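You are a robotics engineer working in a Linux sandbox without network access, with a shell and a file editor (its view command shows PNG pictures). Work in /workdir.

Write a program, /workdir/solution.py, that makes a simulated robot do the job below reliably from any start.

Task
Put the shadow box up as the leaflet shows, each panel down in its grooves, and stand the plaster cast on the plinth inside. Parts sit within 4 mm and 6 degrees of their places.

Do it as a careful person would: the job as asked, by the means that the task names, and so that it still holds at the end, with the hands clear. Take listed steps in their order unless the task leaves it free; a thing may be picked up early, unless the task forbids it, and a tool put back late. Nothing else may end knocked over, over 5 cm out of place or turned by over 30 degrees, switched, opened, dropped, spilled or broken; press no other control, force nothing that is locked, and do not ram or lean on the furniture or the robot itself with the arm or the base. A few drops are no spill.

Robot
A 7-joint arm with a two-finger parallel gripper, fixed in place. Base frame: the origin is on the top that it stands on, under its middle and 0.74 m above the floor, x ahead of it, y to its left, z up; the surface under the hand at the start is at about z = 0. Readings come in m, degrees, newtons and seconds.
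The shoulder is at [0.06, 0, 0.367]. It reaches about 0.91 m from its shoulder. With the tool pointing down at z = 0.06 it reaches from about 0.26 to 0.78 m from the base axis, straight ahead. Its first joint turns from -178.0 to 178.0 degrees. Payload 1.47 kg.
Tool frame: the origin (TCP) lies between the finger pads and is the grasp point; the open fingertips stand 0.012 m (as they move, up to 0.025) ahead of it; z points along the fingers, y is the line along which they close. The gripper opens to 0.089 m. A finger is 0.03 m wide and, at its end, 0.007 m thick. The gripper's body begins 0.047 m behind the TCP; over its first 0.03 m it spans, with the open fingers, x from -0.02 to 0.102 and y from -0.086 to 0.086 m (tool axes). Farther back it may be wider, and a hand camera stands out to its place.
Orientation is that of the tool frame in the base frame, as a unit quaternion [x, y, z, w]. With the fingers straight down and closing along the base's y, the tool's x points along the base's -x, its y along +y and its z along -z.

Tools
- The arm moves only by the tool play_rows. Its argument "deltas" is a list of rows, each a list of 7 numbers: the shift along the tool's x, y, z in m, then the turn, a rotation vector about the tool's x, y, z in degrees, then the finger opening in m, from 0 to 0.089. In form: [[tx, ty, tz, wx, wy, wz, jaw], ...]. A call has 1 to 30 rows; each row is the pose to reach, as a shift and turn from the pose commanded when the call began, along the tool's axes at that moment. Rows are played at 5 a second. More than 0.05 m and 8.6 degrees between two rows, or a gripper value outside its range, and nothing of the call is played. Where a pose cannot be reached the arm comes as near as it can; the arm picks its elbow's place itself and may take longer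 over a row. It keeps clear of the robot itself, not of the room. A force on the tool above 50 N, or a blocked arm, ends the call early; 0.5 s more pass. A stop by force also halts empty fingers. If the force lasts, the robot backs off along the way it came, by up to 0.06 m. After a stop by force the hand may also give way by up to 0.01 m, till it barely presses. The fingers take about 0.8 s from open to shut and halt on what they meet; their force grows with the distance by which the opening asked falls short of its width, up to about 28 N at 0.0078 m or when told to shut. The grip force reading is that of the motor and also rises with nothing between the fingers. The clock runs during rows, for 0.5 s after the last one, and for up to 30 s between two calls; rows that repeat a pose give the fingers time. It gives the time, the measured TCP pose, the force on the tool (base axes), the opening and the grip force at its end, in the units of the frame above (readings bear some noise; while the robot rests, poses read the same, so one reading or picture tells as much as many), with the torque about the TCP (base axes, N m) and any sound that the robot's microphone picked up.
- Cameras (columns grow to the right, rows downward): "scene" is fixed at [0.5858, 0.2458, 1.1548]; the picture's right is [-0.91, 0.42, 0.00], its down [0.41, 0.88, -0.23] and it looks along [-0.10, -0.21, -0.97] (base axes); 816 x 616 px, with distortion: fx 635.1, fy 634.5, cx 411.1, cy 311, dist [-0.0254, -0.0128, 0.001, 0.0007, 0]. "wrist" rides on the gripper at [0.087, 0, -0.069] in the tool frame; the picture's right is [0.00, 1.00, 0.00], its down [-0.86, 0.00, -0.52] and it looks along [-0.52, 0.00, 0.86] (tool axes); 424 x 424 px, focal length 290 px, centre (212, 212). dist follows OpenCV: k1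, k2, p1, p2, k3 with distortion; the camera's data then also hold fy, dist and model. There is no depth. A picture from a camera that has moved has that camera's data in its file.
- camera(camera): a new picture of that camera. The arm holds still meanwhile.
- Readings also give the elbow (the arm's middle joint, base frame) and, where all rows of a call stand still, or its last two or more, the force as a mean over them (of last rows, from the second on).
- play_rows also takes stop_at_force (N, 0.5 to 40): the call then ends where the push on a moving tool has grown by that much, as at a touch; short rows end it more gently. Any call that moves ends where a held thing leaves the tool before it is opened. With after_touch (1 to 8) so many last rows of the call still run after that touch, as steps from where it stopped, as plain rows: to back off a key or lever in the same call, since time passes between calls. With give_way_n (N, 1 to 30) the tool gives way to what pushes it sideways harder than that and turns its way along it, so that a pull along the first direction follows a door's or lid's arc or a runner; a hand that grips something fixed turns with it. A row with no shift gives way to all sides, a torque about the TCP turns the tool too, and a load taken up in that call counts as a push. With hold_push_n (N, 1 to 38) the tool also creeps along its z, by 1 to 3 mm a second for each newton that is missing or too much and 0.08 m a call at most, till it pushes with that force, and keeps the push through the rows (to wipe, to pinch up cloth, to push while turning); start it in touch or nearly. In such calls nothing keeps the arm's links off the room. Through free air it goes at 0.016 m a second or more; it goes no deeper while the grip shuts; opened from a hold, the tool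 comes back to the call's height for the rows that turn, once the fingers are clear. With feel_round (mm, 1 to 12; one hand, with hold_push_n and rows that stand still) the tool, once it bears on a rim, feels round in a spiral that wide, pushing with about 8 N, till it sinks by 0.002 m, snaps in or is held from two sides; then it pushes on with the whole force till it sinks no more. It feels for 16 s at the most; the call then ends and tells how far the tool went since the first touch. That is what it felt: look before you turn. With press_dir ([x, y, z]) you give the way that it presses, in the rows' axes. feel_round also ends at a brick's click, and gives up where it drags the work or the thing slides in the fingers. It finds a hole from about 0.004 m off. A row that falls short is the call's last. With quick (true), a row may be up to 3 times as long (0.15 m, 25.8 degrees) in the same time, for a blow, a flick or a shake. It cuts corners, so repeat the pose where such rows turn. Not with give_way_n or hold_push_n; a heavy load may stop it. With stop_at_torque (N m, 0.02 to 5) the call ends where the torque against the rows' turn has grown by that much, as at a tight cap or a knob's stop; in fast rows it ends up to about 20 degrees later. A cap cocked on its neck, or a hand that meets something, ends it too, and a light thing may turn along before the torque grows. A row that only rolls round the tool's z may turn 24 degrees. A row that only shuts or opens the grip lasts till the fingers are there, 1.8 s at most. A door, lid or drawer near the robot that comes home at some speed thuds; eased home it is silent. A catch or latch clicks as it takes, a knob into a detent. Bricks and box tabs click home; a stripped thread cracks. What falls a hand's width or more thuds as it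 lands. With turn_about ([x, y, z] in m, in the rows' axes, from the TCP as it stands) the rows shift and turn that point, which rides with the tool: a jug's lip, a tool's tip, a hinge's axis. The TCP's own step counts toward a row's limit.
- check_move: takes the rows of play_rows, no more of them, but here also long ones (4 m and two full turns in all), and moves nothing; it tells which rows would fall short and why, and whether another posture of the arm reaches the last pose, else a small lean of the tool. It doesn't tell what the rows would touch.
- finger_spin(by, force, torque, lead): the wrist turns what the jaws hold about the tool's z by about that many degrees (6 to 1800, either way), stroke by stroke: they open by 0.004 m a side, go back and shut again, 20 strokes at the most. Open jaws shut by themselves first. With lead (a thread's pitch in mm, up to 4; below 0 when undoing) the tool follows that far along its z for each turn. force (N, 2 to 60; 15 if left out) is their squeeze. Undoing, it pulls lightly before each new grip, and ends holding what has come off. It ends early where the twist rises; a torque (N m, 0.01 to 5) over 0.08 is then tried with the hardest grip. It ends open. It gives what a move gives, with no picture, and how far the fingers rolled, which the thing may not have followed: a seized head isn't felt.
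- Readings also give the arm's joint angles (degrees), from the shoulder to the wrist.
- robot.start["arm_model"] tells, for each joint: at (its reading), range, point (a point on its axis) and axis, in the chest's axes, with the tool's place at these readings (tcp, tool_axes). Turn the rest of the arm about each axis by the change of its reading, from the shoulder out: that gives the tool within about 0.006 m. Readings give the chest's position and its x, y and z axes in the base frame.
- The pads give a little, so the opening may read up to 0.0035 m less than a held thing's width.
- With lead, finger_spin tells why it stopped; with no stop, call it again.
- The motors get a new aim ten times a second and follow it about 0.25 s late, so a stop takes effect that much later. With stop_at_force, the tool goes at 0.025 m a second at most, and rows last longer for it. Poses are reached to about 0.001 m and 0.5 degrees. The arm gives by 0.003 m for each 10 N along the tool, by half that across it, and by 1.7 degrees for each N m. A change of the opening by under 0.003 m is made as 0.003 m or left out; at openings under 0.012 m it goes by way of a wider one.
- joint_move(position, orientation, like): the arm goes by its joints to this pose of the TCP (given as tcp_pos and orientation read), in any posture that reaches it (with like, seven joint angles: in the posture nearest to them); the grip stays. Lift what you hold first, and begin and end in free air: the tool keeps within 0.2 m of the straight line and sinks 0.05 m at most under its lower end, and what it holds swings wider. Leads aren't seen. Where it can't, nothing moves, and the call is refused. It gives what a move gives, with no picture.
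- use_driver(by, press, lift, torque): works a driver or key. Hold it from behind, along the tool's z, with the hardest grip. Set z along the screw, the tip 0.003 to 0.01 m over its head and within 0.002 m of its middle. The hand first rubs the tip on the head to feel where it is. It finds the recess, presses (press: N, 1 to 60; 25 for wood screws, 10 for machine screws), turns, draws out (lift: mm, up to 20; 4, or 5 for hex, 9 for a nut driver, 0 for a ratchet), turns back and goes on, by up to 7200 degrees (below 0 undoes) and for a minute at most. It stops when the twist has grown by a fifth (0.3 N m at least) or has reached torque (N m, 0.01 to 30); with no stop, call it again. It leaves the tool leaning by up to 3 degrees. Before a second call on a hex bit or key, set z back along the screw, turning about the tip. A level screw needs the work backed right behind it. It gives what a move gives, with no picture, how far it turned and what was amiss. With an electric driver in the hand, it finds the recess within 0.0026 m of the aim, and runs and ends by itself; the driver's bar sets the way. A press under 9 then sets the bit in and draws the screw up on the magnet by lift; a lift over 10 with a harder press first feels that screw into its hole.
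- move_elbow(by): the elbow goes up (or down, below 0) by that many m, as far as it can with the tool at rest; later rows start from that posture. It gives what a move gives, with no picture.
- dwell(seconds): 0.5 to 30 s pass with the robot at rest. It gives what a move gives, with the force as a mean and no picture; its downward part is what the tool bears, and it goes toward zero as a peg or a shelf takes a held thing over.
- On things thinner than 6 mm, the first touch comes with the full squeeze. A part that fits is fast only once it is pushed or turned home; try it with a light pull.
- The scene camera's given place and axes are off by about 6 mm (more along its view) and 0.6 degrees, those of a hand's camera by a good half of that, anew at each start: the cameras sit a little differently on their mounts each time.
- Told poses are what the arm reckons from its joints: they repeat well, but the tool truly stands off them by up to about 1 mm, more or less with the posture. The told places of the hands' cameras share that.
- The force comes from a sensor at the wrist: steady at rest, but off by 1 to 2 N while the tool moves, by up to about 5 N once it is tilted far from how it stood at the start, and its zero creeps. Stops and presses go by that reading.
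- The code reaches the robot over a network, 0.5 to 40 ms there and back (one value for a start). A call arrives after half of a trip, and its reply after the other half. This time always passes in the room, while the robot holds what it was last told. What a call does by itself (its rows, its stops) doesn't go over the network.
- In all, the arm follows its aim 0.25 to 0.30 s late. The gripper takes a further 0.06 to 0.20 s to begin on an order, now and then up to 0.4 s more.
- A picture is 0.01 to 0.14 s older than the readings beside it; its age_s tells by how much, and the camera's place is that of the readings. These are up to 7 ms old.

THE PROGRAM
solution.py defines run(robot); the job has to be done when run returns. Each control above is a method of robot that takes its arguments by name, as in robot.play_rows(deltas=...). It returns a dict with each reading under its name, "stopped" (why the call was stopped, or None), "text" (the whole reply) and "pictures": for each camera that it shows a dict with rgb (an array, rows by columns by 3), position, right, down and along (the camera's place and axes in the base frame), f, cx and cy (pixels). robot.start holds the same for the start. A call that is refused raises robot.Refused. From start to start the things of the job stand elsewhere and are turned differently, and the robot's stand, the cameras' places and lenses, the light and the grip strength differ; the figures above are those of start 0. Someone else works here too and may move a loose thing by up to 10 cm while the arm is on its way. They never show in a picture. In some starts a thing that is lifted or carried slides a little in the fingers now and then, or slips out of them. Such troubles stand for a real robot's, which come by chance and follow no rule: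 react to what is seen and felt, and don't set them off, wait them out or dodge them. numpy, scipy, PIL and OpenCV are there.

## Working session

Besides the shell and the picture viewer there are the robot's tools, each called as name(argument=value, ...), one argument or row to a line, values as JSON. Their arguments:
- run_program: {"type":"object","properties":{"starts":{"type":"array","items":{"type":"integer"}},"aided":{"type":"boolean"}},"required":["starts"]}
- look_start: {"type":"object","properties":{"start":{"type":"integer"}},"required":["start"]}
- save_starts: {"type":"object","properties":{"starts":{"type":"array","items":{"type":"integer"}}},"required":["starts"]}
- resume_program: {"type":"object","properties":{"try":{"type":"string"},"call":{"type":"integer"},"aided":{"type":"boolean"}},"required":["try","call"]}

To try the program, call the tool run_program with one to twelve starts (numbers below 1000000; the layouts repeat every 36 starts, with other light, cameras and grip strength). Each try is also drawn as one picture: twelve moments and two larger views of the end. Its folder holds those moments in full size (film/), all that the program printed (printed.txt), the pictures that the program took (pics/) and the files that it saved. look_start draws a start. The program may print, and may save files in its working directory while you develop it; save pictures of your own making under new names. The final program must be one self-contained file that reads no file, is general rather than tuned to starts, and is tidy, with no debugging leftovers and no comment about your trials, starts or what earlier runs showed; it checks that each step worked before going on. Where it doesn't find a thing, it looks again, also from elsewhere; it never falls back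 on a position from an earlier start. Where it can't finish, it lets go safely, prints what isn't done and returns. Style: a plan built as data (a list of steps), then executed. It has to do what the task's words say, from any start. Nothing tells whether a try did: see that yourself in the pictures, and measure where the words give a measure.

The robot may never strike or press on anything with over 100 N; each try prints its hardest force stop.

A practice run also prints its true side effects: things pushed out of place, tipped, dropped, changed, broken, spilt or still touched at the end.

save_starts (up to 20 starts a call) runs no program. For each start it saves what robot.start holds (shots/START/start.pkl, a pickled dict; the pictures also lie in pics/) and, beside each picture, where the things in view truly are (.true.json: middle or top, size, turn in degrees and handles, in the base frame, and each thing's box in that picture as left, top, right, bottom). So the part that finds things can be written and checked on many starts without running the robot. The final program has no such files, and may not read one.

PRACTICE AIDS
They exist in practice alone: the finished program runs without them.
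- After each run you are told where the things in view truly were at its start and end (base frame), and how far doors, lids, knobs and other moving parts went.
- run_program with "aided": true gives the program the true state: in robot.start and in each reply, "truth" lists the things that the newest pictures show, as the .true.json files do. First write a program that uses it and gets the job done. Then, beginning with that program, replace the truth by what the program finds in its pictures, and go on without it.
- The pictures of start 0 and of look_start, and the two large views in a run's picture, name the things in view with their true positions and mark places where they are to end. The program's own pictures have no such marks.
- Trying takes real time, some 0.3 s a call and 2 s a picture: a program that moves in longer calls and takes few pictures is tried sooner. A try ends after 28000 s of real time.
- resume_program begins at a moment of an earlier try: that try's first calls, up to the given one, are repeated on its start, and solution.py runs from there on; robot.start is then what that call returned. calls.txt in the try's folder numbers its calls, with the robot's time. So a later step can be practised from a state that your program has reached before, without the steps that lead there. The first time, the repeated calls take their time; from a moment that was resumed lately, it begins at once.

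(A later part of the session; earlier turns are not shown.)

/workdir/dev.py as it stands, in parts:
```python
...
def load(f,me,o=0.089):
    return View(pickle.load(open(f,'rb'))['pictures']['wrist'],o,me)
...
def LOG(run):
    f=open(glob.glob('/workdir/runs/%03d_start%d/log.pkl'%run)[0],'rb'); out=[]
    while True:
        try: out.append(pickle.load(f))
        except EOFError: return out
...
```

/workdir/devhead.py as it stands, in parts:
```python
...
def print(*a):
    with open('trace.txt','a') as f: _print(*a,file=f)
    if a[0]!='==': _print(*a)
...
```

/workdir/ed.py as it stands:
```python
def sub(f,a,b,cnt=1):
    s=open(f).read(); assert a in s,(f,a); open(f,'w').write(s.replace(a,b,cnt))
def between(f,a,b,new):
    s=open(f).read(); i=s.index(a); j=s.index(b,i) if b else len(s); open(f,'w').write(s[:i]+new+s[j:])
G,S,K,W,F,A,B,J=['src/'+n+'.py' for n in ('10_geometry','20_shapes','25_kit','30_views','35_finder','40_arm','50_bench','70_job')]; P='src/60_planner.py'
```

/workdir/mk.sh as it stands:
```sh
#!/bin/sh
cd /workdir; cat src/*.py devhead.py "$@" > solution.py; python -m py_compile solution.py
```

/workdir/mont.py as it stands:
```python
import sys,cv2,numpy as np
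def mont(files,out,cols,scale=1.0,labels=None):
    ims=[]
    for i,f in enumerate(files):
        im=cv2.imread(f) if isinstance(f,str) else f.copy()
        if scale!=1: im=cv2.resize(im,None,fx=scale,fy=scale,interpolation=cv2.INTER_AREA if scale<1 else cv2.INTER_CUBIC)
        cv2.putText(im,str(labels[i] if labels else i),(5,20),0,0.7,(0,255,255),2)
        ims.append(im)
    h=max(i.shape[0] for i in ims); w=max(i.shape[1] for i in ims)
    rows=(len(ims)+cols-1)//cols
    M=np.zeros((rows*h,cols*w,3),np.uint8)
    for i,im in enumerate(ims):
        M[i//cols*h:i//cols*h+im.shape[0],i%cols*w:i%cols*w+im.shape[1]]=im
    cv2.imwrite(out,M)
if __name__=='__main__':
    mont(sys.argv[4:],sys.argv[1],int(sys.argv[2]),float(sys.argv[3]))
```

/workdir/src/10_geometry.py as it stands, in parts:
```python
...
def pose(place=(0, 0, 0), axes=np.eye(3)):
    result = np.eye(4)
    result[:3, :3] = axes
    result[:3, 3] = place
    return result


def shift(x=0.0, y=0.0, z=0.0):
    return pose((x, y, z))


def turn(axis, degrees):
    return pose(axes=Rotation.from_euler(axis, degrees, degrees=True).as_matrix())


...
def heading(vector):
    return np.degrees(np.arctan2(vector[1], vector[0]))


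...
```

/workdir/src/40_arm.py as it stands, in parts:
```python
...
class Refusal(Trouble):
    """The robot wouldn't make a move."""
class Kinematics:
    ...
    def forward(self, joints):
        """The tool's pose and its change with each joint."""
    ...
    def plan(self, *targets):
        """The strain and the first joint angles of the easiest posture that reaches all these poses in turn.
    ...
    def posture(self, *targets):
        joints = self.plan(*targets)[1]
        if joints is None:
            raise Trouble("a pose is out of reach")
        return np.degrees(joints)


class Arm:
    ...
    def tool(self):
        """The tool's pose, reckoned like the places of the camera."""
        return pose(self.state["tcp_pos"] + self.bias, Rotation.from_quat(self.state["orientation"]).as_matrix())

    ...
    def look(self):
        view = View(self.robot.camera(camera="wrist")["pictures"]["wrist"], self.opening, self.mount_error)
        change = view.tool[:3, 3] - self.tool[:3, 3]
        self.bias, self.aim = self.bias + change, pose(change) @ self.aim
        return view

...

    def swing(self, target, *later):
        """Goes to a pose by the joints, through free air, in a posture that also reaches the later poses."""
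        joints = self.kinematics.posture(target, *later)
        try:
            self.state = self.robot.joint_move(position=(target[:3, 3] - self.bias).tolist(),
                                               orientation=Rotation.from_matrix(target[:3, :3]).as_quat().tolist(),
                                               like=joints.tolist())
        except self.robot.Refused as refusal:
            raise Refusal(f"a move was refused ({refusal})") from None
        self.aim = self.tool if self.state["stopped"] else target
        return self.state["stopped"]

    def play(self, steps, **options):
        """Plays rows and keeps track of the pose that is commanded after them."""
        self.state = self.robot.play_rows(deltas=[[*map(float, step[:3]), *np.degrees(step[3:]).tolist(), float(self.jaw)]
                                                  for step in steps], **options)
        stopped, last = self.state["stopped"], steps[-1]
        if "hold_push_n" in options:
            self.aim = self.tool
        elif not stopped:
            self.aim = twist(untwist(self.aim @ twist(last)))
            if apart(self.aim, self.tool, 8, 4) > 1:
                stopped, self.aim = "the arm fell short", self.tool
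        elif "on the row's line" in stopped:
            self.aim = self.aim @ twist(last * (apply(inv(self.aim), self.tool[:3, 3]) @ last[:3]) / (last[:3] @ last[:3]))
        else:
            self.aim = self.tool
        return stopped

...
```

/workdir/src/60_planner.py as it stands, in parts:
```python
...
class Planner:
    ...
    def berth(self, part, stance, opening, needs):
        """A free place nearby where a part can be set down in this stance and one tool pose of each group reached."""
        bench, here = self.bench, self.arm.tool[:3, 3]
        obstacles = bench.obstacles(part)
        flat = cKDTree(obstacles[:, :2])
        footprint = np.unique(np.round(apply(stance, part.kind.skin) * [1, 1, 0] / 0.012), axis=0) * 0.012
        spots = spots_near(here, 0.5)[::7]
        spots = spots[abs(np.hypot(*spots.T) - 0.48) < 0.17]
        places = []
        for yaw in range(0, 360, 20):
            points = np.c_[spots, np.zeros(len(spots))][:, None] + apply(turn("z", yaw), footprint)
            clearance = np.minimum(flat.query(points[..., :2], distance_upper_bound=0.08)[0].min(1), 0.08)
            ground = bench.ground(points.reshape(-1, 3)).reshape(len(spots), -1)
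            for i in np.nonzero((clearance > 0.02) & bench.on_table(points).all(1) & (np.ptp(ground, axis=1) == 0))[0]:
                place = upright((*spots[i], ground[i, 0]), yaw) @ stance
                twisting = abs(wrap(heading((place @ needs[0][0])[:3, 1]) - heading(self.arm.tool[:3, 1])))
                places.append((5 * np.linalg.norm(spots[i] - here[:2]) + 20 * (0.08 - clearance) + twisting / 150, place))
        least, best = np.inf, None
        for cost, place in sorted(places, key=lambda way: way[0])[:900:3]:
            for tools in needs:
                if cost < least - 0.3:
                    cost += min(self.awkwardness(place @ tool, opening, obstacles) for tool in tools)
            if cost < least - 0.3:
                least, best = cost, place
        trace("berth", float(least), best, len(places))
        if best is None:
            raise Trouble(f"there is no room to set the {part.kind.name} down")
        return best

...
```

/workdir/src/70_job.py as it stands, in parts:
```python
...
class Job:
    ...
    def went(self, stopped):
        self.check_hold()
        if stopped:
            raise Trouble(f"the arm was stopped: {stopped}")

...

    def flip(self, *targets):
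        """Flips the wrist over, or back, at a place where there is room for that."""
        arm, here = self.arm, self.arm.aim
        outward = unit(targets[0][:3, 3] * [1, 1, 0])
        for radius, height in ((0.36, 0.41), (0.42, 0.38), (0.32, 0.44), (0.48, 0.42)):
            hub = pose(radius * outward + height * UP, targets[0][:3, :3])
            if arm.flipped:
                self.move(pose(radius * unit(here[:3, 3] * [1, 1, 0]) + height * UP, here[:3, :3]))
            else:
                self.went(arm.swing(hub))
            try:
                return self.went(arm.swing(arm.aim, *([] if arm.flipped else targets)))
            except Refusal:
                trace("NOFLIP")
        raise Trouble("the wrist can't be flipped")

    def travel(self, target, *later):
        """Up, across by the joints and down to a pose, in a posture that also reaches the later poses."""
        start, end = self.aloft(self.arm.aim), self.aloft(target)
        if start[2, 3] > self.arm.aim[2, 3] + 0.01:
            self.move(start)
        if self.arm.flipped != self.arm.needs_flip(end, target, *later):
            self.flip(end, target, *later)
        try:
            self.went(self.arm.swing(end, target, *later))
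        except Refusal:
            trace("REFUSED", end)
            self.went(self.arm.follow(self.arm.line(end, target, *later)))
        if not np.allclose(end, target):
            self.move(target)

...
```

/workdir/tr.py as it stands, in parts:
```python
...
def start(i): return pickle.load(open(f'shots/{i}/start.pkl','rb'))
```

run_program(
  starts=[81,60,53],
  aided=true,
)

```text
start 81: the program crashed; ended at 285 s after 172 calls; force stops 0; side effects: stage back is still touched; picture: runs/022_start81/film.png
truly, at the start (base frame, m): stage floor middle [0.379, -0.108, 0.014], turned 18.0 degrees; corner post middle [0.448, -0.532, 0.099], turned 85.0 degrees; corner post middle [0.319, -0.52, 0.099], turned 85.0 degrees; end post middle [0.384, -0.526, 0.099], turned 85.0 degrees; end post middle [0.254, -0.514, 0.099], turned 85.0 degrees; back panel middle [0.315, 0.258, 0.083], turned 180.0 degrees; side panel middle [0.315, 0.168, 0.083], turned 180.0 degrees; side panel middle [0.315, 0.078, 0.083], turned 180.0 degrees; tie rail middle [0.32, -0.466, 0.011], turned -3.0 degrees; tie rail middle [0.36, -0.405, 0.011], turned 175.0 degrees; roof shade middle [0.347, -0.328, 0.017], turned 175.0 degrees; turning plinth middle [0.504, 0.166, 0.017], turned 67.0 degrees; plaster cast middle [0.489, 0.287, 0.052], turned -148.0 degrees; parts board middle [0.355, 0.17, 0.014], turned 90.0 degrees
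truly, at the end (base frame, m): stage floor middle [0.38, -0.108, 0.014], turned 18.0 degrees; corner post middle [0.461, -0.005, 0.096], turned -72.0 degrees; corner post middle [0.253, -0.073, 0.096], turned 18.0 degrees; end post middle [0.297, -0.21, 0.096], turned -161.0 degrees; end post middle [0.506, -0.142, 0.096], turned -162.0 degrees; back panel middle [0.37, -0.077, 0.252], turned -162.0 degrees; side panel middle [0.315, 0.168, 0.083], turned 180.0 degrees; side panel middle [0.315, 0.078, 0.083], turned 180.0 degrees; tie rail middle [0.32, -0.466, 0.011], turned -3.0 degrees; tie rail middle [0.36, -0.405, 0.011], turned 175.0 degrees; roof shade middle [0.347, -0.328, 0.017], turned 175.0 degrees; turning plinth middle [0.383, -0.119, 0.029], turned 10.0 degrees; plaster cast middle [0.384, -0.119, 0.08], turned -126.0 degrees; parts board middle [0.355, 0.17, 0.014], turned 90.0 degrees
Traceback (most recent call last):
  File "solution.py", line 1849, in run
    job.work()
    ~~~~~~~~^^
  File "solution.py", line 1831, in work
    self.tackle(step)
    ~~~~~~~~~~~^^^^^^
  File "solution.py", line 1819, in tackle
    self.seat(step)
    ~~~~~~~~~^^^^^^
  File "solution.py", line 1767, in seat
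    self.regrip_panel()
    ~~~~~~~~~~~~~~~~~^^
  File "solution.py", line 1736, in regrip_panel
    self.shift_grip(np.eye(4), next(hold for hold in self.held.kind.holds if hold.on_part[1, 1] * facing < 0))
    ~~~~~~~~~~~~~~~^^^^^^^^^^^^^^^^^^^^^^^^^^^^^^^^^^^^^^^^^^^^^^^^^^^^^^^^^^^^^^^^^^^^^^^^^^^^^^^^^^^^^^^^^^^
  File "solution.py", line 1715, in shift_grip
    place = self.planner.berth(part, settled(part.kind, stance), 0.016, [[inv(self.in_hand)], [hold.on_part]])
  File "solution.py", line 1370, in berth
    for cost, place in sorted(places, key=lambda way: way[0])[:900:3]:
                       ~~~~~~^^^^^^^^^^^^^^^^^^^^^^^^^^^^^^^^
ValueError: The truth value of an array with more than one element is ambiguous. Use a.any() or a.all()

start 60: the program crashed; ended at 364 s after 217 calls; force stops 0; side effects: stage bounce is still touched; picture: runs/022_start60/film.png
truly, at the start (base frame, m): stage floor middle [0.279, -0.132, 0.014], turned 158.0 degrees; corner post middle [0.422, -0.566, 0.099], turned 93.0 degrees; corner post middle [0.292, -0.573, 0.099], turned 93.0 degrees; end post middle [0.357, -0.569, 0.099], turned 93.0 degrees; end post middle [0.227, -0.576, 0.099], turned 93.0 degrees; back panel middle [0.284, 0.248, 0.083], turned -177.0 degrees; side panel middle [0.289, 0.158, 0.083], turned -177.0 degrees; side panel middle [0.294, 0.068, 0.083], turned -177.0 degrees; tie rail middle [0.335, -0.519, 0.011], turned 0.0 degrees; tie rail middle [0.362, -0.438, 0.011], turned -1.0 degrees; roof shade middle [0.292, -0.378, 0.017], turned -177.0 degrees; turning plinth middle [0.427, 0.077, 0.017], turned 11.0 degrees; plaster cast middle [0.303, 0.122, 0.052], turned 6.0 degrees; parts board middle [0.297,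 -0.468, 0.011], turned 93.0 degrees; leaflet middle [-0.065, -0.415, 0.133], turned 90.0 degrees
truly, at the end (base frame, m): stage floor middle [0.279, -0.132, 0.014], turned 158.0 degrees; corner post middle [0.355, -0.24, 0.096], turned 158.0 degrees; corner post middle [0.15, -0.158, 0.096], turned 67.0 degrees; end post middle [0.409, -0.106, 0.096], turned -21.0 degrees; end post middle [0.204, -0.024, 0.096], turned -22.0 degrees; back panel middle [0.254, -0.199, 0.093], turned 158.0 degrees; side panel middle [0.381, -0.174, 0.093], turned 68.0 degrees; side panel middle [0.426, -0.22, 0.376], turned 68.0 degrees; tie rail middle [0.335, -0.519, 0.011], turned 0.0 degrees; tie rail middle [0.362, -0.438, 0.011], turned -1.0 degrees; roof shade middle [0.292, -0.378, 0.017], turned -177.0 degrees; turning plinth middle [0.284, -0.12, 0.029], turned 110.0 degrees; plaster cast middle [0.284, -0.12, 0.08], turned -136.0 degrees
white panel: the wrist can't be flipped
Traceback (most recent call last):
  File "solution.py", line 1849, in run
    job.work()
    ~~~~~~~~^^
  File "solution.py", line 1831, in work
    self.tackle(step)
    ~~~~~~~~~~~^^^^^^
  File "solution.py", line 1805, in tackle
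    self.regrip_panel()
    ~~~~~~~~~~~~~~~~~^^
  File "solution.py", line 1736, in regrip_panel
    self.shift_grip(np.eye(4), next(hold for hold in self.held.kind.holds if hold.on_part[1, 1] * facing < 0))
    ~~~~~~~~~~~~~~~^^^^^^^^^^^^^^^^^^^^^^^^^^^^^^^^^^^^^^^^^^^^^^^^^^^^^^^^^^^^^^^^^^^^^^^^^^^^^^^^^^^^^^^^^^^
  File "solution.py", line 1715, in shift_grip
    place = self.planner.berth(part, settled(part.kind, stance), 0.016, [[inv(self.in_hand)], [hold.on_part]])
  File "solution.py", line 1370, in berth
    for cost, place in sorted(places, key=lambda way: way[0])[:900:3]:
                       ~~~~~~^^^^^^^^^^^^^^^^^^^^^^^^^^^^^^^^
ValueError: The truth value of an array with more than one element is ambiguous. Use a.any() or a.all()

start 53: the program ran to its end; ended at 499 s after 302 calls; force stops 0; side effects: none; picture: runs/022_start53/film.png
truly, at the start (base frame, m): stage floor middle [0.416, 0.06, 0.014], turned 40.0 degrees; corner post middle [0.79, -0.121, 0.099], turned 135.0 degrees; corner post middle [0.698, -0.213, 0.099], turned 135.0 degrees; end post middle [0.744, -0.167, 0.099], turned 135.0 degrees; end post middle [0.652, -0.259, 0.099], turned 135.0 degrees; back panel middle [0.138, 0.348, 0.083], turned -140.0 degrees; side panel middle [0.196, 0.279, 0.083], turned -140.0 degrees; side panel middle [0.254, 0.21, 0.083], turned -140.0 degrees; tie rail middle [0.731, -0.123, 0.011], turned 44.0 degrees; tie rail middle [0.572, -0.296, 0.011], turned -31.0 degrees; roof shade middle [0.568, -0.069, 0.017], turned -135.0 degrees; turning plinth middle [0.347, 0.364, 0.017], turned 48.0 degrees; plaster cast middle [0.139, 0.514, 0.023], turned 32.0 degrees; parts board middle [0.225, 0.306, 0.014], turned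 130.0 degrees
truly, at the end (base frame, m): stage floor middle [0.416, 0.06, 0.014], turned 40.0 degrees; corner post middle [0.455, 0.186, 0.096], turned -51.0 degrees; corner post middle [0.285, 0.045, 0.096], turned 40.0 degrees; end post middle [0.546, 0.075, 0.096], turned -140.0 degrees; end post middle [0.377, -0.065, 0.096], turned -140.0 degrees; back panel middle [0.37, 0.115, 0.093], turned -140.0 degrees; side panel middle [0.331, -0.01, 0.093], turned 130.0 degrees; side panel middle [0.5, 0.13, 0.093], turned -50.0 degrees; tie rail middle [0.5, 0.13, 0.173], turned 130.0 degrees; tie rail middle [0.331, -0.01, 0.173], turned -50.0 degrees; roof shade middle [0.379, 0.103, 0.181], turned 40.0 degrees; turning plinth middle [0.423, 0.051, 0.029], turned 148.0 degrees; plaster cast middle [0.423, 0.051, 0.08], turned 58.0 degrees; parts board middle [0.225, 0.306, 0.014], turned 130.0 degrees
```

```bash
cd /workdir; python - <<'E'
from ed import *
sub(P,"20 * (0.08 - clearance) +","20 * (0.08 - clearance[i]) +")
E
./mk.sh; sed -n '/== back panel/,$p' runs/022_start81/trace.txt | cut -c1-220; echo; sed -n '/== back panel/,$p' runs/022_start60/trace.txt | cut -c1-220; echo;  sed -n '/== left tie/,$p' runs/022_start53/trace.txt | cut -c1-200 | head -40; tail -12 runs/022_start60/calls.txt | cut -c1-300
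```

```text
== back panel
  t267 v38 choose: 0.0220 [ 48. 0. -30. 180. 0. 0.] 0.0280 True
  t271 v39 still: share 0.68 sup 158 [ 0.03 -2.89 0.08 0.57 0.1 -0.02]
  t271 v39 pick: share 0.68 sup 158 [ 0.04 -2.92 0.04 0.65 0.05 -0. ]
  t273 v40 still: share 0.83 sup 179 [ 0.19 0.52 -0.01 0.01 -0.04 -0.03]
  t273 v40 pick: share 0.66 sup 338 [ 0.19 0.42 0.03 -0.1 -0.02 -0. ]
  t279 v40 grip: 0.0042 [-0.3, 0.2, 0.3]
  t285 v41 TRUTH: back panel [-0.89  0.78 29.04] 0
  t285 v41 held: share 0.52 sup 133 [-1.08 0.42 1.32 -0.17 1.05 -0.85]
  t285 v41 slid: share 0.55 sup 135 [-21.81 0.54 4.42 0.34 15.36 -0.17] 20 16
  t285 v41 SLID: True [-21.74 0.54 4.73 0.34 15.24 -0.17]

== back panel
  t272 v38 choose: 0.0295 [ 48. 0. -30. 180. 0. 0.] 0.0280 True
  t276 v39 still: share 0.70 sup 160 [-1.42 -0.26 -0. 0.41 -0.13 -0.33]
  t276 v39 pick: share 0.73 sup 156 [-1.42 -0.22 -0.01 0.41 -0.08 -0.29]
  t278 v40 still: share 0.74 sup 191 [-0.43 0.12 0.13 -0.06 0.01 0.24]
  t278 v40 pick: share 0.73 sup 346 [-0.01 0.14 0.01 -0.07 0.03 0.19]
  t284 v40 grip: 0.0040 [-0.1, 0.2, -0.1]
  t292 v41 TRUTH: back panel [0.78 0.79 0.15] 0
  t292 v41 held: share 0.65 sup 180 [-0.92 0.23 0.86 0.03 0.21 0.06]
  t292 v41 slid: share 0.66 sup 180 [-1.08 0.2 1.17 0.01 0.27 0.06] 46 46
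  t292 v41 built: share 0.71 sup 429 [-0. 0.54 0.04 -0.01 0.03 0.03]
  t296 v41 down: [  0.46   0.34 156.28] [-0.6, -0.1, -0.9] False
  t298 v41 down: [  0.76   0.04 142.38] [-0.1, 0.0, -0.9] False
  t305 v41 down: [ 0.17  0.02 -1.21] [-1.0, 0.5, 2.5] True
  t308 v42 check: share 0.82 sup 119 [ 0. -0.27 -0.12 0.23 0.03 0.09]
== red panel
  t308 v42 choose: 0.8106 [ 10. 0. -30. 180. 0. 0.] 0.0280 True
  t312 v43 still: share 0.69 sup 124 [-1.2 -0.05 0.01 0.29 -0.18 -0.2 ]
  t312 v43 pick: share 0.69 sup 124 [-1.2 -0.06 -0.01 0.31 -0.1 -0.2 ]
  t314 v44 still: share 0.83 sup 151 [-0.28 0.35 -0.04 -0.22 -0.15 0.18]
  t314 v44 pick: share 0.75 sup 273 [-0.12 0.26 0. -0.17 -0.05 0.14]
  t320 v44 grip: 0.0040 [0.1, 0.7, -0.3]
  t326 v45 TRUTH: side panel [ 1.84 -0.53  0.14] 0
  t326 v45 held: share 0.76 sup 179 [-0.71 0.34 0.28 0.03 0.19 -0.06]
  t326 v45 slid: share 0.77 sup 179 [-0.8 0.31 0.5 0.02 0.25 -0.04] 66 66
  t326 v45 built: share 0.70 sup 609 [-0.19 0.37 0.06 0.07 -0.01 0.16]
  t330 v45 down: [  0.48   0.19 156.73] [-0.1, -0.4, -0.5] False
  t333 v45 down: [  0.43   0.49 142.24] [0.1, -0.4, -0.6] False
  t339 v45 down: [-0.22 -0.15 -0.19] [0.0, -0.2, 1.2] True
  t342 v46 check: share 0.45 sup 94 [-0. -0.25 -0.05 -0.01 -0.03 -0.95]
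== white panel
  t342 v46 choose: 8.1301 [ 10. 0. -30. 180. 0. 0.] 0.0280 True
  t347 v47 still: share 0.81 sup 117 [-0.18 0.08 0.04 -0.47 -0.01 -0.61]
  t347 v47 pick: share 0.81 sup 118 [-0.18 0.1 0.02 -0.5 -0.03 -0.63]
  t349 v48 still: share 0.83 sup 149 [-0.23 0.35 -0.04 -0.16 -0.08 0.05]
  t349 v48 pick: share 0.79 sup 267 [-0.08 0.25 0. -0.12 -0.02 0.01]
  t354 v48 grip: 0.0040 [-0.2, 0.2, -0.4]
  t360 v48 NOFLIP:
  t361 v48 NOFLIP:
  t362 v48 NOFLIP:
  t364 v48 NOFLIP:
white panel: the wrist can't be flipped
== white panel

== left tie rail
  t388 v51 choose: 0.6725 [ 0. 0. 17. 0. 180. 0.] 0.0360 True
  t394 v52 still: share 0.95 sup 109 [ 1.08 -0.21 -0.05 -0.03 -0.02 0.06]
  t394 v52 pick: share 0.96 sup 110 [ 1.09 -0.11 -0.42 -0.72 -0.27 0.02]
  t396 v53 still: share 0.88 sup 124 [-0.74 0.2 0.13 -0.05 0.09 -0.02]
  t396 v53 pick: share 0.82 sup 231 [-0.69 -0.05 0.91 -0.46 0.54 0.09]
  t399 v54 still: share 0.82 sup 135 [-0.53 -0.13 0.23 -0.07 -0.05 -0.02]
  t401 v54 grip: 0.0248 [-0.6, -0.4, 0.9]
  t408 v55 TRUTH: tie rail [ 0.84  0.35 -0.45] 7
  t408 v55 held: share 0.77 sup 161 [ 1.1 0.13 -0.1 0.03 -0.92 -0.39]
  t408 v55 slid: share 0.78 sup 161 [ 1.1 0.43 -0.09 0.89 -0.95 -0.38] 61 60
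  t408 v55 built: share 0.58 sup 295 [ 0.62 0.62 -0.02 -0.02 -0. 0.02]
  t412 v55 down: [-0.56  0.4  25.18] [0.0, -0.1, 0.1] False
  t414 v55 down: [-0.26  0.4  11.78] [-0.2, 0.0, 0.0] False
  t415 v55 down: [ 0.14  0.2  -0.62] [0.0, -0.1, 0.0] True
  t418 v56 check: share 0.96 sup 158 [-0.21 -0.29 -0.8 0.01 -0.43 0.16]
== right tie rail
  t418 v56 choose: 3.8173 [ 0. 0. 21. 180. 0. 0.] 0.0325 True
  t423 v57 still: share 0.93 sup 174 [-0.14 -2.06 -0.74 0.03 -0.48 0.43]
  t423 v57 pick: share 0.97 sup 173 [-0.24 -2.06 -1.96 0.46 0.04 0.43]
  t423 v57 choose: inf None None None
  t423 v57 drag: [ 730.46 -121.62 41.05 155.88 90. 0. ] [-22.5   38.97   0.  ]
  t428 v58 still: share 0.95 sup 92 [ 0.19 -0.96 -0. -0.08 -0.05 0.02]
  t428 v58 pick: share 0.98 sup 140 [ 0.19 -0.89 -0.19 -2.97 -0.08 -0.03]
  t435 v59 pick: share 0.85 sup 140 [-0.14 -6.17 -2.19 -4.14 0.72 -5.63]
== right tie rail
  t435 v59 choose: 0.5071 [ 0. 0. 19. 180. 0. 0.] 0.0360 True
  t440 v60 still: share 0.82 sup 108 [-3.16 1.25 0.58 0.01 0.56 0.21]
  t440 v60 pick: share 0.95 sup 170 [-3.06 0.62 2.97 3.92 0.11 0.12]
  t442 v61 still: share 0.88 sup 189 [-0.23 -0.16 0. 0.13 -0.24 -0.01]
  t442 v61 pick: share 0.90 sup 361 [-0.16 -0.13 0.11 1.15 -0.3 -0.02]
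  t445 v62 still: share 0.86 sup 176 [ 0.09 0.21 0.03 0.11 -0.15 -0.01]
  t447 v62 grip: 0.0241 [-0.1, 0.1, 0.8]
  t453 v63 TRUTH: tie rail [-0.21 -0.91 -0.93] 1
  t453 v63 held: share 0.82 sup 138 [-0.45 -0.15 0.14 0.05 0.16 -0.28]
  t453 v63 slid: share 0.82 sup 138 [-0.45 -0.04 0.16 0.35 0.15 -0.27] 58 58
  t453 v63 built: share 0.68 sup 401 [ 0.1 -0.76 0. 0. 0.01 0.08]
  t457 v63 down: [-0.17  0.16 25.51] [-0.1, 0.0, 0.1] False
  t459 v63 down: [-0.07  0.06 11.21] [0.0, -0.1, 0.0] False
  t461 v63 down: [ 0.48 -0.17 -0.69] [-0.2, 0.1, 0.6] True
202 347.7 s play_rows
203 348.9 s play_rows
204 348.9 s camera
205 349.9 s play_rows
206 353.1 s play_rows
207 354.5 s play_rows
208 355.9 s play_rows
209 357.7 s play_rows
210 360.0 s joint_move
211 361.1 s joint_move
212 362.3 s joint_move
213 363.9 s joint_move
```

```bash
cd /workdir; ls runs | tail -32 | tr '\n' ' '; cat > /tmp/a.py <<'E'
from dev import *
import glob
for d in sorted(glob.glob('runs/0[12]*_start*')):
    r=int(d[5:8]); s=int(d.split('start')[1])
    if s%36!=24 or not os.path.exists(d+'/log.pkl'): continue
    L=LOG((r,s)); prev=False
    print(d,len(L))
    for i,(n,k,x) in enumerate(L):
        fl=abs(x['joint angles'][4])>120
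        if fl!=prev:
            for n2,k2,x2 in L[i-1:i+1]:
                print('  ',i,n2,np.array(x2['tcp_pos']),np.array(x2['orientation']),np.array(x2['joint angles']),x2['opening'],k2.get('like') and np.array(k2['like']))
        prev=fl
L=LOG((22,60))
for n2,k2,x2 in L[-6:]:
    print('  ',n2,np.array(x2['tcp_pos']),np.array(x2['orientation']),np.array(x2['joint angles']),x2['opening'],k2.get('like') and np.array(k2['like']))
E
cp /tmp/a.py tmp/a.py; PYTHONPATH=. python tmp/a.py; cat exp6.py
```

```text
013_start69 014_start36 014_start60 015_start24 016_start42 016_start46 016_start72 016_start96 017_start46 017_start53 017_start72 017_start96 018_start53 018_start73 018_start74 018_start75 018_start76 018_start77 018_start79 018_start80 018_start81 018_start96 019_start53 019_start60 019_start76 019_start77 019_start81 020_start0 021_start0 022_start53 022_start60 022_start81 
def tr(arm,name):
    T=arm.robot.camera(camera='scene')['truth']
    return [t for t in T if t['name']==name]
def rep(arm,tag):
    t=min(tr(arm,'side panel'),key=lambda t:np.linalg.norm(np.array(t['centre'])-arm.tool[:3,3]))
    print(tag,np.round(arm.tool[:3,3],4),arm.state['force'],arm.opening,{k:t[k] for k in t if k not in('name','box')}); return t
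def run(robot):
    job=Job(robot); arm=job.arm; arm.jaw=0
    def panel():
        t=rep(arm,'  now'); return upright(np.array(t['centre'])*[1,1,0],t['yaw'])
    P=panel()
    for push in (3,8):
        arm.jaw=0.0
        arm.swing(hand_pose(P[:3,3]+[0,0,0.06],90)); f0=arm.rest(); arm.glide(hand_pose(P[:3,3]+[0,0,0.0],90),0.02,stop_at_force=3)
        for i in range(2):
            arm.play(np.array([[0,0.004*k,0,0,0,0] for k in range(1,6)]),hold_push_n=push); print('drag',arm.state['force']-f0,arm.tool[:3,3]*1000)
        arm.glide(shift(z=0.1)@arm.aim); arm.swing(hand_pose((0.1,0.5,0.2),90)); P=panel()
    for depth in (0.02,0.035):
        corner=P@shift(-0.065,0.0745); c=corner@turn('z',-45)@shift(depth-0.015)
        arm.jaw=0.089; yaw=heading(c[:3,0])+180
        z=fingertip(2*depth)+0.0012
        arm.swing(hand_pose(c[:3,3]+[0,0,0.06],yaw)); arm.jaw=2*depth+0.012; arm.glide(hand_pose(c[:3,3]+[0,0,z],yaw),0.03)
        arm.set_jaw(0); print('pinch',arm.opening,arm.state['force'],arm.state['gripper_force'])
        arm.glide(shift(z=0.04)@arm.aim,0.04); print('lift',arm.opening,arm.state['force']); arm.look(); 
        arm.set_jaw(0.089);arm.glide(shift(z=0.1)@arm.aim); arm.swing(hand_pose((0.1,0.5,0.2),90)); P=panel()Traceback (most recent call last):
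  File "/workdir/tmp/a.py", line 1, in <module>
    from dev import *
  File "/workdir/dev.py", line 2, in <module>
    exec(''.join(open(f).read() for f in sorted(glob.glob('/workdir/src/*.py'))))
    ~~~~^^^^^^^^^^^^^^^^^^^^^^^^^^^^^^^^^^^^^^^^^^^^^^^^^^^^^^^^^^^^^^^^^^^^^^^^^
  File "<string>", line 4, in <module>
ModuleNotFoundError: No module named 'cv2'
```

```bash
cd /workdir; python - < tmp/a.py
```

```text
runs/014_start60 116
runs/016_start96 7
   6 joint_move [ 0.28 -0.13  0.25] [ 0.98  0.17  0.13 -0.02] [-42.5 -47.4   2.7 170.4  19.5  51.  -71.6] 0.0888 [-41.62 -47.19   1.68 170.41  18.48  50.63 -71.09]
   6 joint_move [ 0.28 -0.13  0.25] [ 0.81 -0.57  0.11  0.07] [ 11.4 -16.1 -21.5 147.  152.1 -43.9 -99.7] 0.0888 [  10.05  -15.8   -20.82  146.76  152.65  -43.65 -100.85]
runs/017_start96 111
runs/018_start96 15
runs/019_start60 155
   154 joint_move [0.34 0.11 0.41] [-0.04  0.99  0.12  0.01] [  51.3  -46.1  -28.6  138.9   -8.6   75.7 -153.4] 0.0483 [  50.61  -45.95  -28.03  139.08   -8.1    75.53 -153.69]
   154 joint_move [0.34 0.11 0.41] [-0.04  0.99  0.12  0.01] [ -20.9   -9.7   25.4  113.6 -161.1  -74.    -4.8] 0.0483 [ -23.5   -10.03   27.75  113.89 -160.53  -74.01   -5.4 ]
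runs/022_start60 164
   play_rows [0.3  0.07 0.16] [ 1.    0.03  0.   -0.02] [ 13.5 -24.    1.1 172.6   4.8  30.6   7. ] 0.004 None
   play_rows [0.3  0.07 0.35] [ 1.    0.03  0.   -0.02] [ 12.  -46.8   1.  151.2   2.9  75.    8.6] 0.004 None
   joint_move [ 0.32 -0.17  0.41] [-0.56  0.83 -0.    0.  ] [-33.5 -33.5  -0.2 133.5  -0.1  79.9  78.4] 0.004 [-33.57 -33.61   0.01 133.65  -0.01  79.94  78.34]
   joint_move [ 0.37 -0.2   0.38] [-0.56  0.83 -0.    0.  ] [-33.2 -21.2   0.3 129.2   0.1  71.9  79. ] 0.004 [-32.71 -21.32   0.01 129.36  -0.01  71.93  79.21]
   joint_move [ 0.28 -0.15  0.44] [-0.56  0.83 -0.    0.  ] [-33.7 -41.1  -0.6 133.2  -0.4  87.8  77.9] 0.004 [-34.36 -41.03   0.01 133.25  -0.01  87.76  77.55]
   joint_move [ 0.42 -0.23  0.42] [-0.56  0.83 -0.    0.  ] [-32.9 -10.    0.6 112.3   0.1  77.6  79.6] 0.004 [-32.08 -10.01   0.01 112.43  -0.01  77.55  79.83]
```

```bash
cd /workdir; cat > exp7.py <<'E'

def run(robot):
    print(list(robot.start))
    s=pickle.load(open('/workdir/shots/24/start.pkl','rb'))
    for k in ('arm_model',): robot.start.setdefault(k,s[k])
    job=Job(robot); arm=job.arm; arm.jaw=0
    print(arm.state['joint angles'],arm.tool[:3,3])
    R=arm.tool[:3,:3]
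    near=pose((0.177,-0.091,0.14),R)
    for yaw in (0,180):
        t=near@turn('z',yaw); print(yaw,arm.kinematics.plan(shift(z=0.2)@t,t)[0],arm.kinematics.posture(shift(z=0.2)@t,t))
    print(arm.kinematics.posture(arm.aim,shift(z=0.2)@near,near))
    try: arm.swing(arm.aim,shift(z=0.2)@near,near)
    except Trouble as e: print(e)
    K=arm.kinematics
    def go(j):
        T=K.forward(np.radians(j))[0]
        try:
            arm.state=robot.joint_move(position=T[:3,3].tolist(),orientation=Rotation.from_matrix(T[:3,:3]).as_quat().tolist(),like=list(map(float,j)))
            print('ok',j,arm.state['joint angles'],arm.state['tcp_pos'],arm.state['time_s'],arm.state['stopped'],arm.opening)
        except robot.Refused as e: print('refused',j,e)
    j=K.posture(shift(z=0.2)@near,near); s=np.sign(j[4]); j7=arm.state['joint angles'][6]
    go([-30,-20,0,125,0,8,j7])
    go([-30,-20,0,125,80*s,8,j7-80*s])
    go([-30,-20,0,125,80*s,-8,j7-80*s])
    go([-30,-20,0,125,160*s,-8,j[6]])
    go(j)
    arm.look()
E
./mk.sh exp7.py
```

```text
(no output)
```

resume_program(
  try="022_start60",
  call=210,
)

```text
start 60: the program crashed; ended at 360 s after 0 calls; force stops 0; side effects: stage bounce is still touched; picture: runs/023_start60/film.png
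truly, at the start (base frame, m): stage floor middle [0.279, -0.132, 0.014], turned 158.0 degrees; corner post middle [0.422, -0.566, 0.099], turned 93.0 degrees; corner post middle [0.292, -0.573, 0.099], turned 93.0 degrees; end post middle [0.357, -0.569, 0.099], turned 93.0 degrees; end post middle [0.227, -0.576, 0.099], turned 93.0 degrees; back panel middle [0.284, 0.248, 0.083], turned -177.0 degrees; side panel middle [0.289, 0.158, 0.083], turned -177.0 degrees; side panel middle [0.294, 0.068, 0.083], turned -177.0 degrees; tie rail middle [0.335, -0.519, 0.011], turned 0.0 degrees; tie rail middle [0.362, -0.438, 0.011], turned -1.0 degrees; roof shade middle [0.292, -0.378, 0.017], turned -177.0 degrees; turning plinth middle [0.427, 0.077, 0.017], turned 11.0 degrees; plaster cast middle [0.303, 0.122, 0.052], turned 6.0 degrees; parts board middle [0.297, -0.468, 0.011], turned 93.0 degrees; leaflet middle [-0.065, -0.415, 0.133], turned 90.0 degrees
truly, at the end (base frame, m): stage floor middle [0.279, -0.132, 0.014], turned 158.0 degrees; corner post middle [0.355, -0.24, 0.096], turned 158.0 degrees; corner post middle [0.15, -0.158, 0.096], turned 67.0 degrees; end post middle [0.409, -0.106, 0.096], turned -21.0 degrees; end post middle [0.204, -0.024, 0.096], turned -22.0 degrees; back panel middle [0.254, -0.199, 0.093], turned 158.0 degrees; side panel middle [0.381, -0.174, 0.093], turned 68.0 degrees; side panel middle [0.32, -0.163, 0.365], turned 68.0 degrees; tie rail middle [0.335, -0.519, 0.011], turned 0.0 degrees; tie rail middle [0.362, -0.438, 0.011], turned -1.0 degrees; roof shade middle [0.292, -0.378, 0.017], turned -177.0 degrees; turning plinth middle [0.284, -0.12, 0.029], turned 110.0 degrees; plaster cast middle [0.284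, -0.12, 0.08], turned -136.0 degrees
['stopped', 'text', 'time_s', 'tcp_pos', 'orientation', 'force', 'wrist_torque', 'opening', 'gripper_force', 'joint angles', 'elbow', 'chest position', 'chest axes', 'pictures', 'arm_model']
[-33.5, -33.5, -0.2, 133.5, -0.1, 79.9, 78.4] [ 0.32 -0.17  0.41]
0 6.14332626158116 [ -4.18 -38.21 -18.19 146.41 168.11 -70.67 -82.51]
180 6.143455557776937 [ -4.17 -38.21 -18.19 146.41 168.11 -70.67  97.5 ]
Traceback (most recent call last):
  File "solution.py", line 1914, in run
    print(arm.kinematics.posture(arm.aim,shift(z=0.2)@near,near))
    ~~~~~^^^^^^^^^^^^^^^^^^^^^^^^^^^^^^^^^^^^^^^^^^^^^^^^^^^^^^^^
  File "solution.py", line 1872, in print
    if a[0]!='==': _print(*a)
       ^^^^^^^^^^
ValueError: The truth value of an array with more than one element is ambiguous. Use a.any() or a.all()
```

```bash
cd /workdir; sed -i "s/if a\[0\]!='==': _print/if str(a[0])!='==': _print/" devhead.py; ./mk.sh exp7.py
```

```text
(no output)
```

resume_program(
  try="022_start60",
  call=210,
)

```text
start 60: the program ran to its end; ended at 370 s after 7 calls; force stops 0; side effects: stage bounce is still touched; picture: runs/024_start60/film.png
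truly, at the start (base frame, m): stage floor middle [0.279, -0.132, 0.014], turned 158.0 degrees; corner post middle [0.422, -0.566, 0.099], turned 93.0 degrees; corner post middle [0.292, -0.573, 0.099], turned 93.0 degrees; end post middle [0.357, -0.569, 0.099], turned 93.0 degrees; end post middle [0.227, -0.576, 0.099], turned 93.0 degrees; back panel middle [0.284, 0.248, 0.083], turned -177.0 degrees; side panel middle [0.289, 0.158, 0.083], turned -177.0 degrees; side panel middle [0.294, 0.068, 0.083], turned -177.0 degrees; tie rail middle [0.335, -0.519, 0.011], turned 0.0 degrees; tie rail middle [0.362, -0.438, 0.011], turned -1.0 degrees; roof shade middle [0.292, -0.378, 0.017], turned -177.0 degrees; turning plinth middle [0.427, 0.077, 0.017], turned 11.0 degrees; plaster cast middle [0.303, 0.122, 0.052], turned 6.0 degrees; parts board middle [0.297, -0.468, 0.011], turned 93.0 degrees; leaflet middle [-0.065, -0.415, 0.133], turned 90.0 degrees
truly, at the end (base frame, m): stage floor middle [0.279, -0.132, 0.014], turned 158.0 degrees; corner post middle [0.355, -0.24, 0.096], turned 158.0 degrees; corner post middle [0.15, -0.158, 0.096], turned 67.0 degrees; end post middle [0.409, -0.106, 0.096], turned -21.0 degrees; end post middle [0.204, -0.024, 0.096], turned -22.0 degrees; back panel middle [0.254, -0.199, 0.093], turned 158.0 degrees; side panel middle [0.381, -0.174, 0.093], turned 68.0 degrees; side panel middle [0.182, -0.08, 0.282], turned 68.0 degrees; tie rail middle [0.335, -0.519, 0.011], turned 0.0 degrees; tie rail middle [0.362, -0.438, 0.011], turned -1.0 degrees; roof shade middle [0.292, -0.378, 0.017], turned -177.0 degrees; turning plinth middle [0.284, -0.12, 0.029], turned 110.0 degrees; plaster cast middle [0.284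, -0.12, 0.08], turned -136.0 degrees; parts board middle [0.329, 0.162, 0.014], turned 93.0 degrees
['stopped', 'text', 'time_s', 'tcp_pos', 'orientation', 'force', 'wrist_torque', 'opening', 'gripper_force', 'joint angles', 'elbow', 'chest position', 'chest axes', 'pictures', 'arm_model']
[-33.5, -33.5, -0.2, 133.5, -0.1, 79.9, 78.4] [ 0.32 -0.17  0.41]
0 6.14332626158116 [ -4.18 -38.21 -18.19 146.41 168.11 -70.67 -82.51]
180 6.143455557776937 [ -4.17 -38.21 -18.19 146.41 168.11 -70.67  97.5 ]
[-105.42   -9.86   63.08  107.66 -171.    -76.87 -112.55]
a move was refused (it found no way there; nothing moved)
ok [-30, -20, 0, 125, 0, 8, 78.4] [-30.9, -19.9, 0.9, 124.8, 1.8, 8.3, 76.9] [0.5425, -0.279, 0.62] 362.4 None 0.004
ok [-30, -20, 0, 125, np.float64(80.0), 8, np.float64(-1.5999999999999943)] [-31.1, -19.9, 1.0, 124.9, 80.2, 8.0, -1.4] [0.5151, -0.3091, 0.5877] 364.7 None 0.004
ok [-30, -20, 0, 125, np.float64(80.0), -8, np.float64(-1.5999999999999943)] [-33.1, -19.9, 2.3, 124.7, 81.2, -6.7, -2.2] [0.4658, -0.3598, 0.6046] 365.8 None 0.004
ok [-30, -20, 0, 125, np.float64(160.0), -8, np.float64(-82.51015896623711)] [-31.0, -20.3, 2.6, 126.0, 151.2, -7.8, -72.5] [0.4735, -0.2821, 0.4872] 368.0 None 0.004
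ok [ -4.18 -38.21 -18.19 146.41 168.11 -70.67 -82.51] [-1.8, -38.6, -19.2, 146.5, 167.2, -71.0, -80.4] [0.1771, -0.0909, 0.3401] 370.0 None 0.004
```

```bash
cd /workdir; python - <<'E'
from ed import *
between(A,"    def swing(self, target, *later):","    def play(",'''    def reach(self, target, joints):
        """Goes to a pose by the joints, through free air; gives the reason if it was stopped."""
        try:
            self.state = self.robot.joint_move(position=(target[:3, 3] - self.bias).tolist(),
                                               orientation=Rotation.from_matrix(target[:3, :3]).as_quat().tolist(),
                                               like=joints.tolist())
        except self.robot.Refused as refusal:
            raise Refusal(f"a move was refused ({refusal})") from None
        self.aim = self.tool if self.state["stopped"] else target
        return self.state["stopped"]

    def swing(self, target, *later):
        """Goes to a pose by the joints, in a posture that also reaches the later poses."""
        return self.reach(target, self.kinematics.posture(target, *later))

    def flip(self, *targets):
        """Flips the wrist over, or back, with the arm held high and the hand in line with the forearm."""
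        start, end = np.array(self.state["joint angles"]), self.kinematics.posture(*targets)
        azimuth = heading(self.tool[:3, 3])
        for share, side in ((0, start), (0.5, start), (0.5, end), (1, end)):
            between = start + share * (end - start)
            joints = np.array([azimuth, -20, 0, 130, between[4], 8 * np.sign(side[5]), between[6]])
            stopped = self.reach(self.kinematics.forward(np.radians(joints))[0], joints)
            if stopped:
                return stopped
        return None

''')
between(J,"    def flip(self, *targets):","    def travel(","")
sub(J,"            self.flip(end, target, *later)","            self.went(self.arm.flip(end, target, *later))")
E
./mk.sh
```

```text
(no output)
```

run_program(
  starts=[81,60],
  aided=true,
)

```text
start 81: the program ran to its end; ended at 466 s after 281 calls; force stops 0; side effects: none; picture: runs/025_start81/film.png
truly, at the start (base frame, m): stage floor middle [0.379, -0.108, 0.014], turned 18.0 degrees; corner post middle [0.448, -0.532, 0.099], turned 85.0 degrees; corner post middle [0.319, -0.52, 0.099], turned 85.0 degrees; end post middle [0.384, -0.526, 0.099], turned 85.0 degrees; end post middle [0.254, -0.514, 0.099], turned 85.0 degrees; back panel middle [0.315, 0.258, 0.083], turned 180.0 degrees; side panel middle [0.315, 0.168, 0.083], turned 180.0 degrees; side panel middle [0.315, 0.078, 0.083], turned 180.0 degrees; tie rail middle [0.32, -0.466, 0.011], turned -3.0 degrees; tie rail middle [0.36, -0.405, 0.011], turned 175.0 degrees; roof shade middle [0.347, -0.328, 0.017], turned 175.0 degrees; turning plinth middle [0.504, 0.166, 0.017], turned 67.0 degrees; plaster cast middle [0.489, 0.287, 0.052], turned -148.0 degrees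; parts board middle [0.355, 0.17, 0.014], turned 90.0 degrees
truly, at the end (base frame, m): stage floor middle [0.38, -0.108, 0.014], turned 18.0 degrees; corner post middle [0.461, -0.005, 0.096], turned -72.0 degrees; corner post middle [0.252, -0.074, 0.096], turned 18.0 degrees; end post middle [0.297, -0.21, 0.096], turned -162.0 degrees; end post middle [0.506, -0.141, 0.096], turned -161.0 degrees; side panel middle [0.275, -0.142, 0.093], turned 108.0 degrees; tie rail middle [0.483, -0.072, 0.173], turned 108.0 degrees; tie rail middle [0.275, -0.143, 0.173], turned -71.0 degrees; roof shade middle [0.362, -0.055, 0.181], turned 18.0 degrees; turning plinth middle [0.383, -0.119, 0.029], turned -169.0 degrees; plaster cast middle [0.383, -0.119, 0.08], turned -129.0 degrees; parts board middle [0.355, 0.17, 0.014], turned 90.0 degrees

start 60: the program ran to its end; ended at 620 s after 362 calls; force stops 0; side effects: none; picture: runs/025_start60/film.png
truly, at the start (base frame, m): stage floor middle [0.279, -0.132, 0.014], turned 158.0 degrees; corner post middle [0.422, -0.566, 0.099], turned 93.0 degrees; corner post middle [0.292, -0.573, 0.099], turned 93.0 degrees; end post middle [0.357, -0.569, 0.099], turned 93.0 degrees; end post middle [0.227, -0.576, 0.099], turned 93.0 degrees; back panel middle [0.284, 0.248, 0.083], turned -177.0 degrees; side panel middle [0.289, 0.158, 0.083], turned -177.0 degrees; side panel middle [0.294, 0.068, 0.083], turned -177.0 degrees; tie rail middle [0.335, -0.519, 0.011], turned 0.0 degrees; tie rail middle [0.362, -0.438, 0.011], turned -1.0 degrees; roof shade middle [0.292, -0.378, 0.017], turned -177.0 degrees; turning plinth middle [0.427, 0.077, 0.017], turned 11.0 degrees; plaster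 cast middle [0.303, 0.122, 0.052], turned 6.0 degrees; parts board middle [0.297, -0.468, 0.011], turned 93.0 degrees; leaflet middle [-0.065, -0.415, 0.133], turned 90.0 degrees
truly, at the end (base frame, m): stage floor middle [0.28, -0.132, 0.014], turned 158.0 degrees; corner post middle [0.355, -0.24, 0.096], turned 158.0 degrees; corner post middle [0.15, -0.158, 0.096], turned 68.0 degrees; end post middle [0.408, -0.106, 0.096], turned -22.0 degrees; end post middle [0.205, -0.024, 0.096], turned -22.0 degrees; back panel middle [0.254, -0.199, 0.093], turned 158.0 degrees; side panel middle [0.382, -0.174, 0.093], turned 68.0 degrees; side panel middle [0.389, 0.19, 0.023], turned 62.0 degrees; tie rail middle [0.335, -0.519, 0.011], turned 0.0 degrees; tie rail middle [0.362, -0.438, 0.011], turned -1.0 degrees; roof shade middle [0.292, -0.378, 0.017], turned -177.0 degrees; turning plinth middle [0.284, -0.12, 0.029], turned -25.0 degrees; plaster cast middle [0.284, -0.121, 0.08], turned 105.0 degrees; parts board middle [0.329, 0.162, 0.014], turned 93.0 degrees
white panel: a move was refused (it found no way there; nothing moved)
white panel: a move was refused (it found no way there; nothing moved)
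white panel: a move was refused (it found no way there; nothing moved)
white panel: a move was refused (it found no way there; nothing moved)
white panel: a move was refused (it found no way there; nothing moved)
white panel: a move was refused (it found no way there; nothing moved)
white panel: a move was refused (it found no way there; nothing moved)
white panel: a move was refused (it found no way there; nothing moved)
white panel: a move was refused (it found no way there; nothing moved)
white panel: a move was refused (it found no way there; nothing moved)
white panel: a move was refused (it found no way there; nothing moved)
white panel: a move was refused (it found no way there; nothing moved)
stopped: the white panel couldn't be fitted
not done: white panel
not done: left tie rail
not done: right tie rail
not done: roof shade
```

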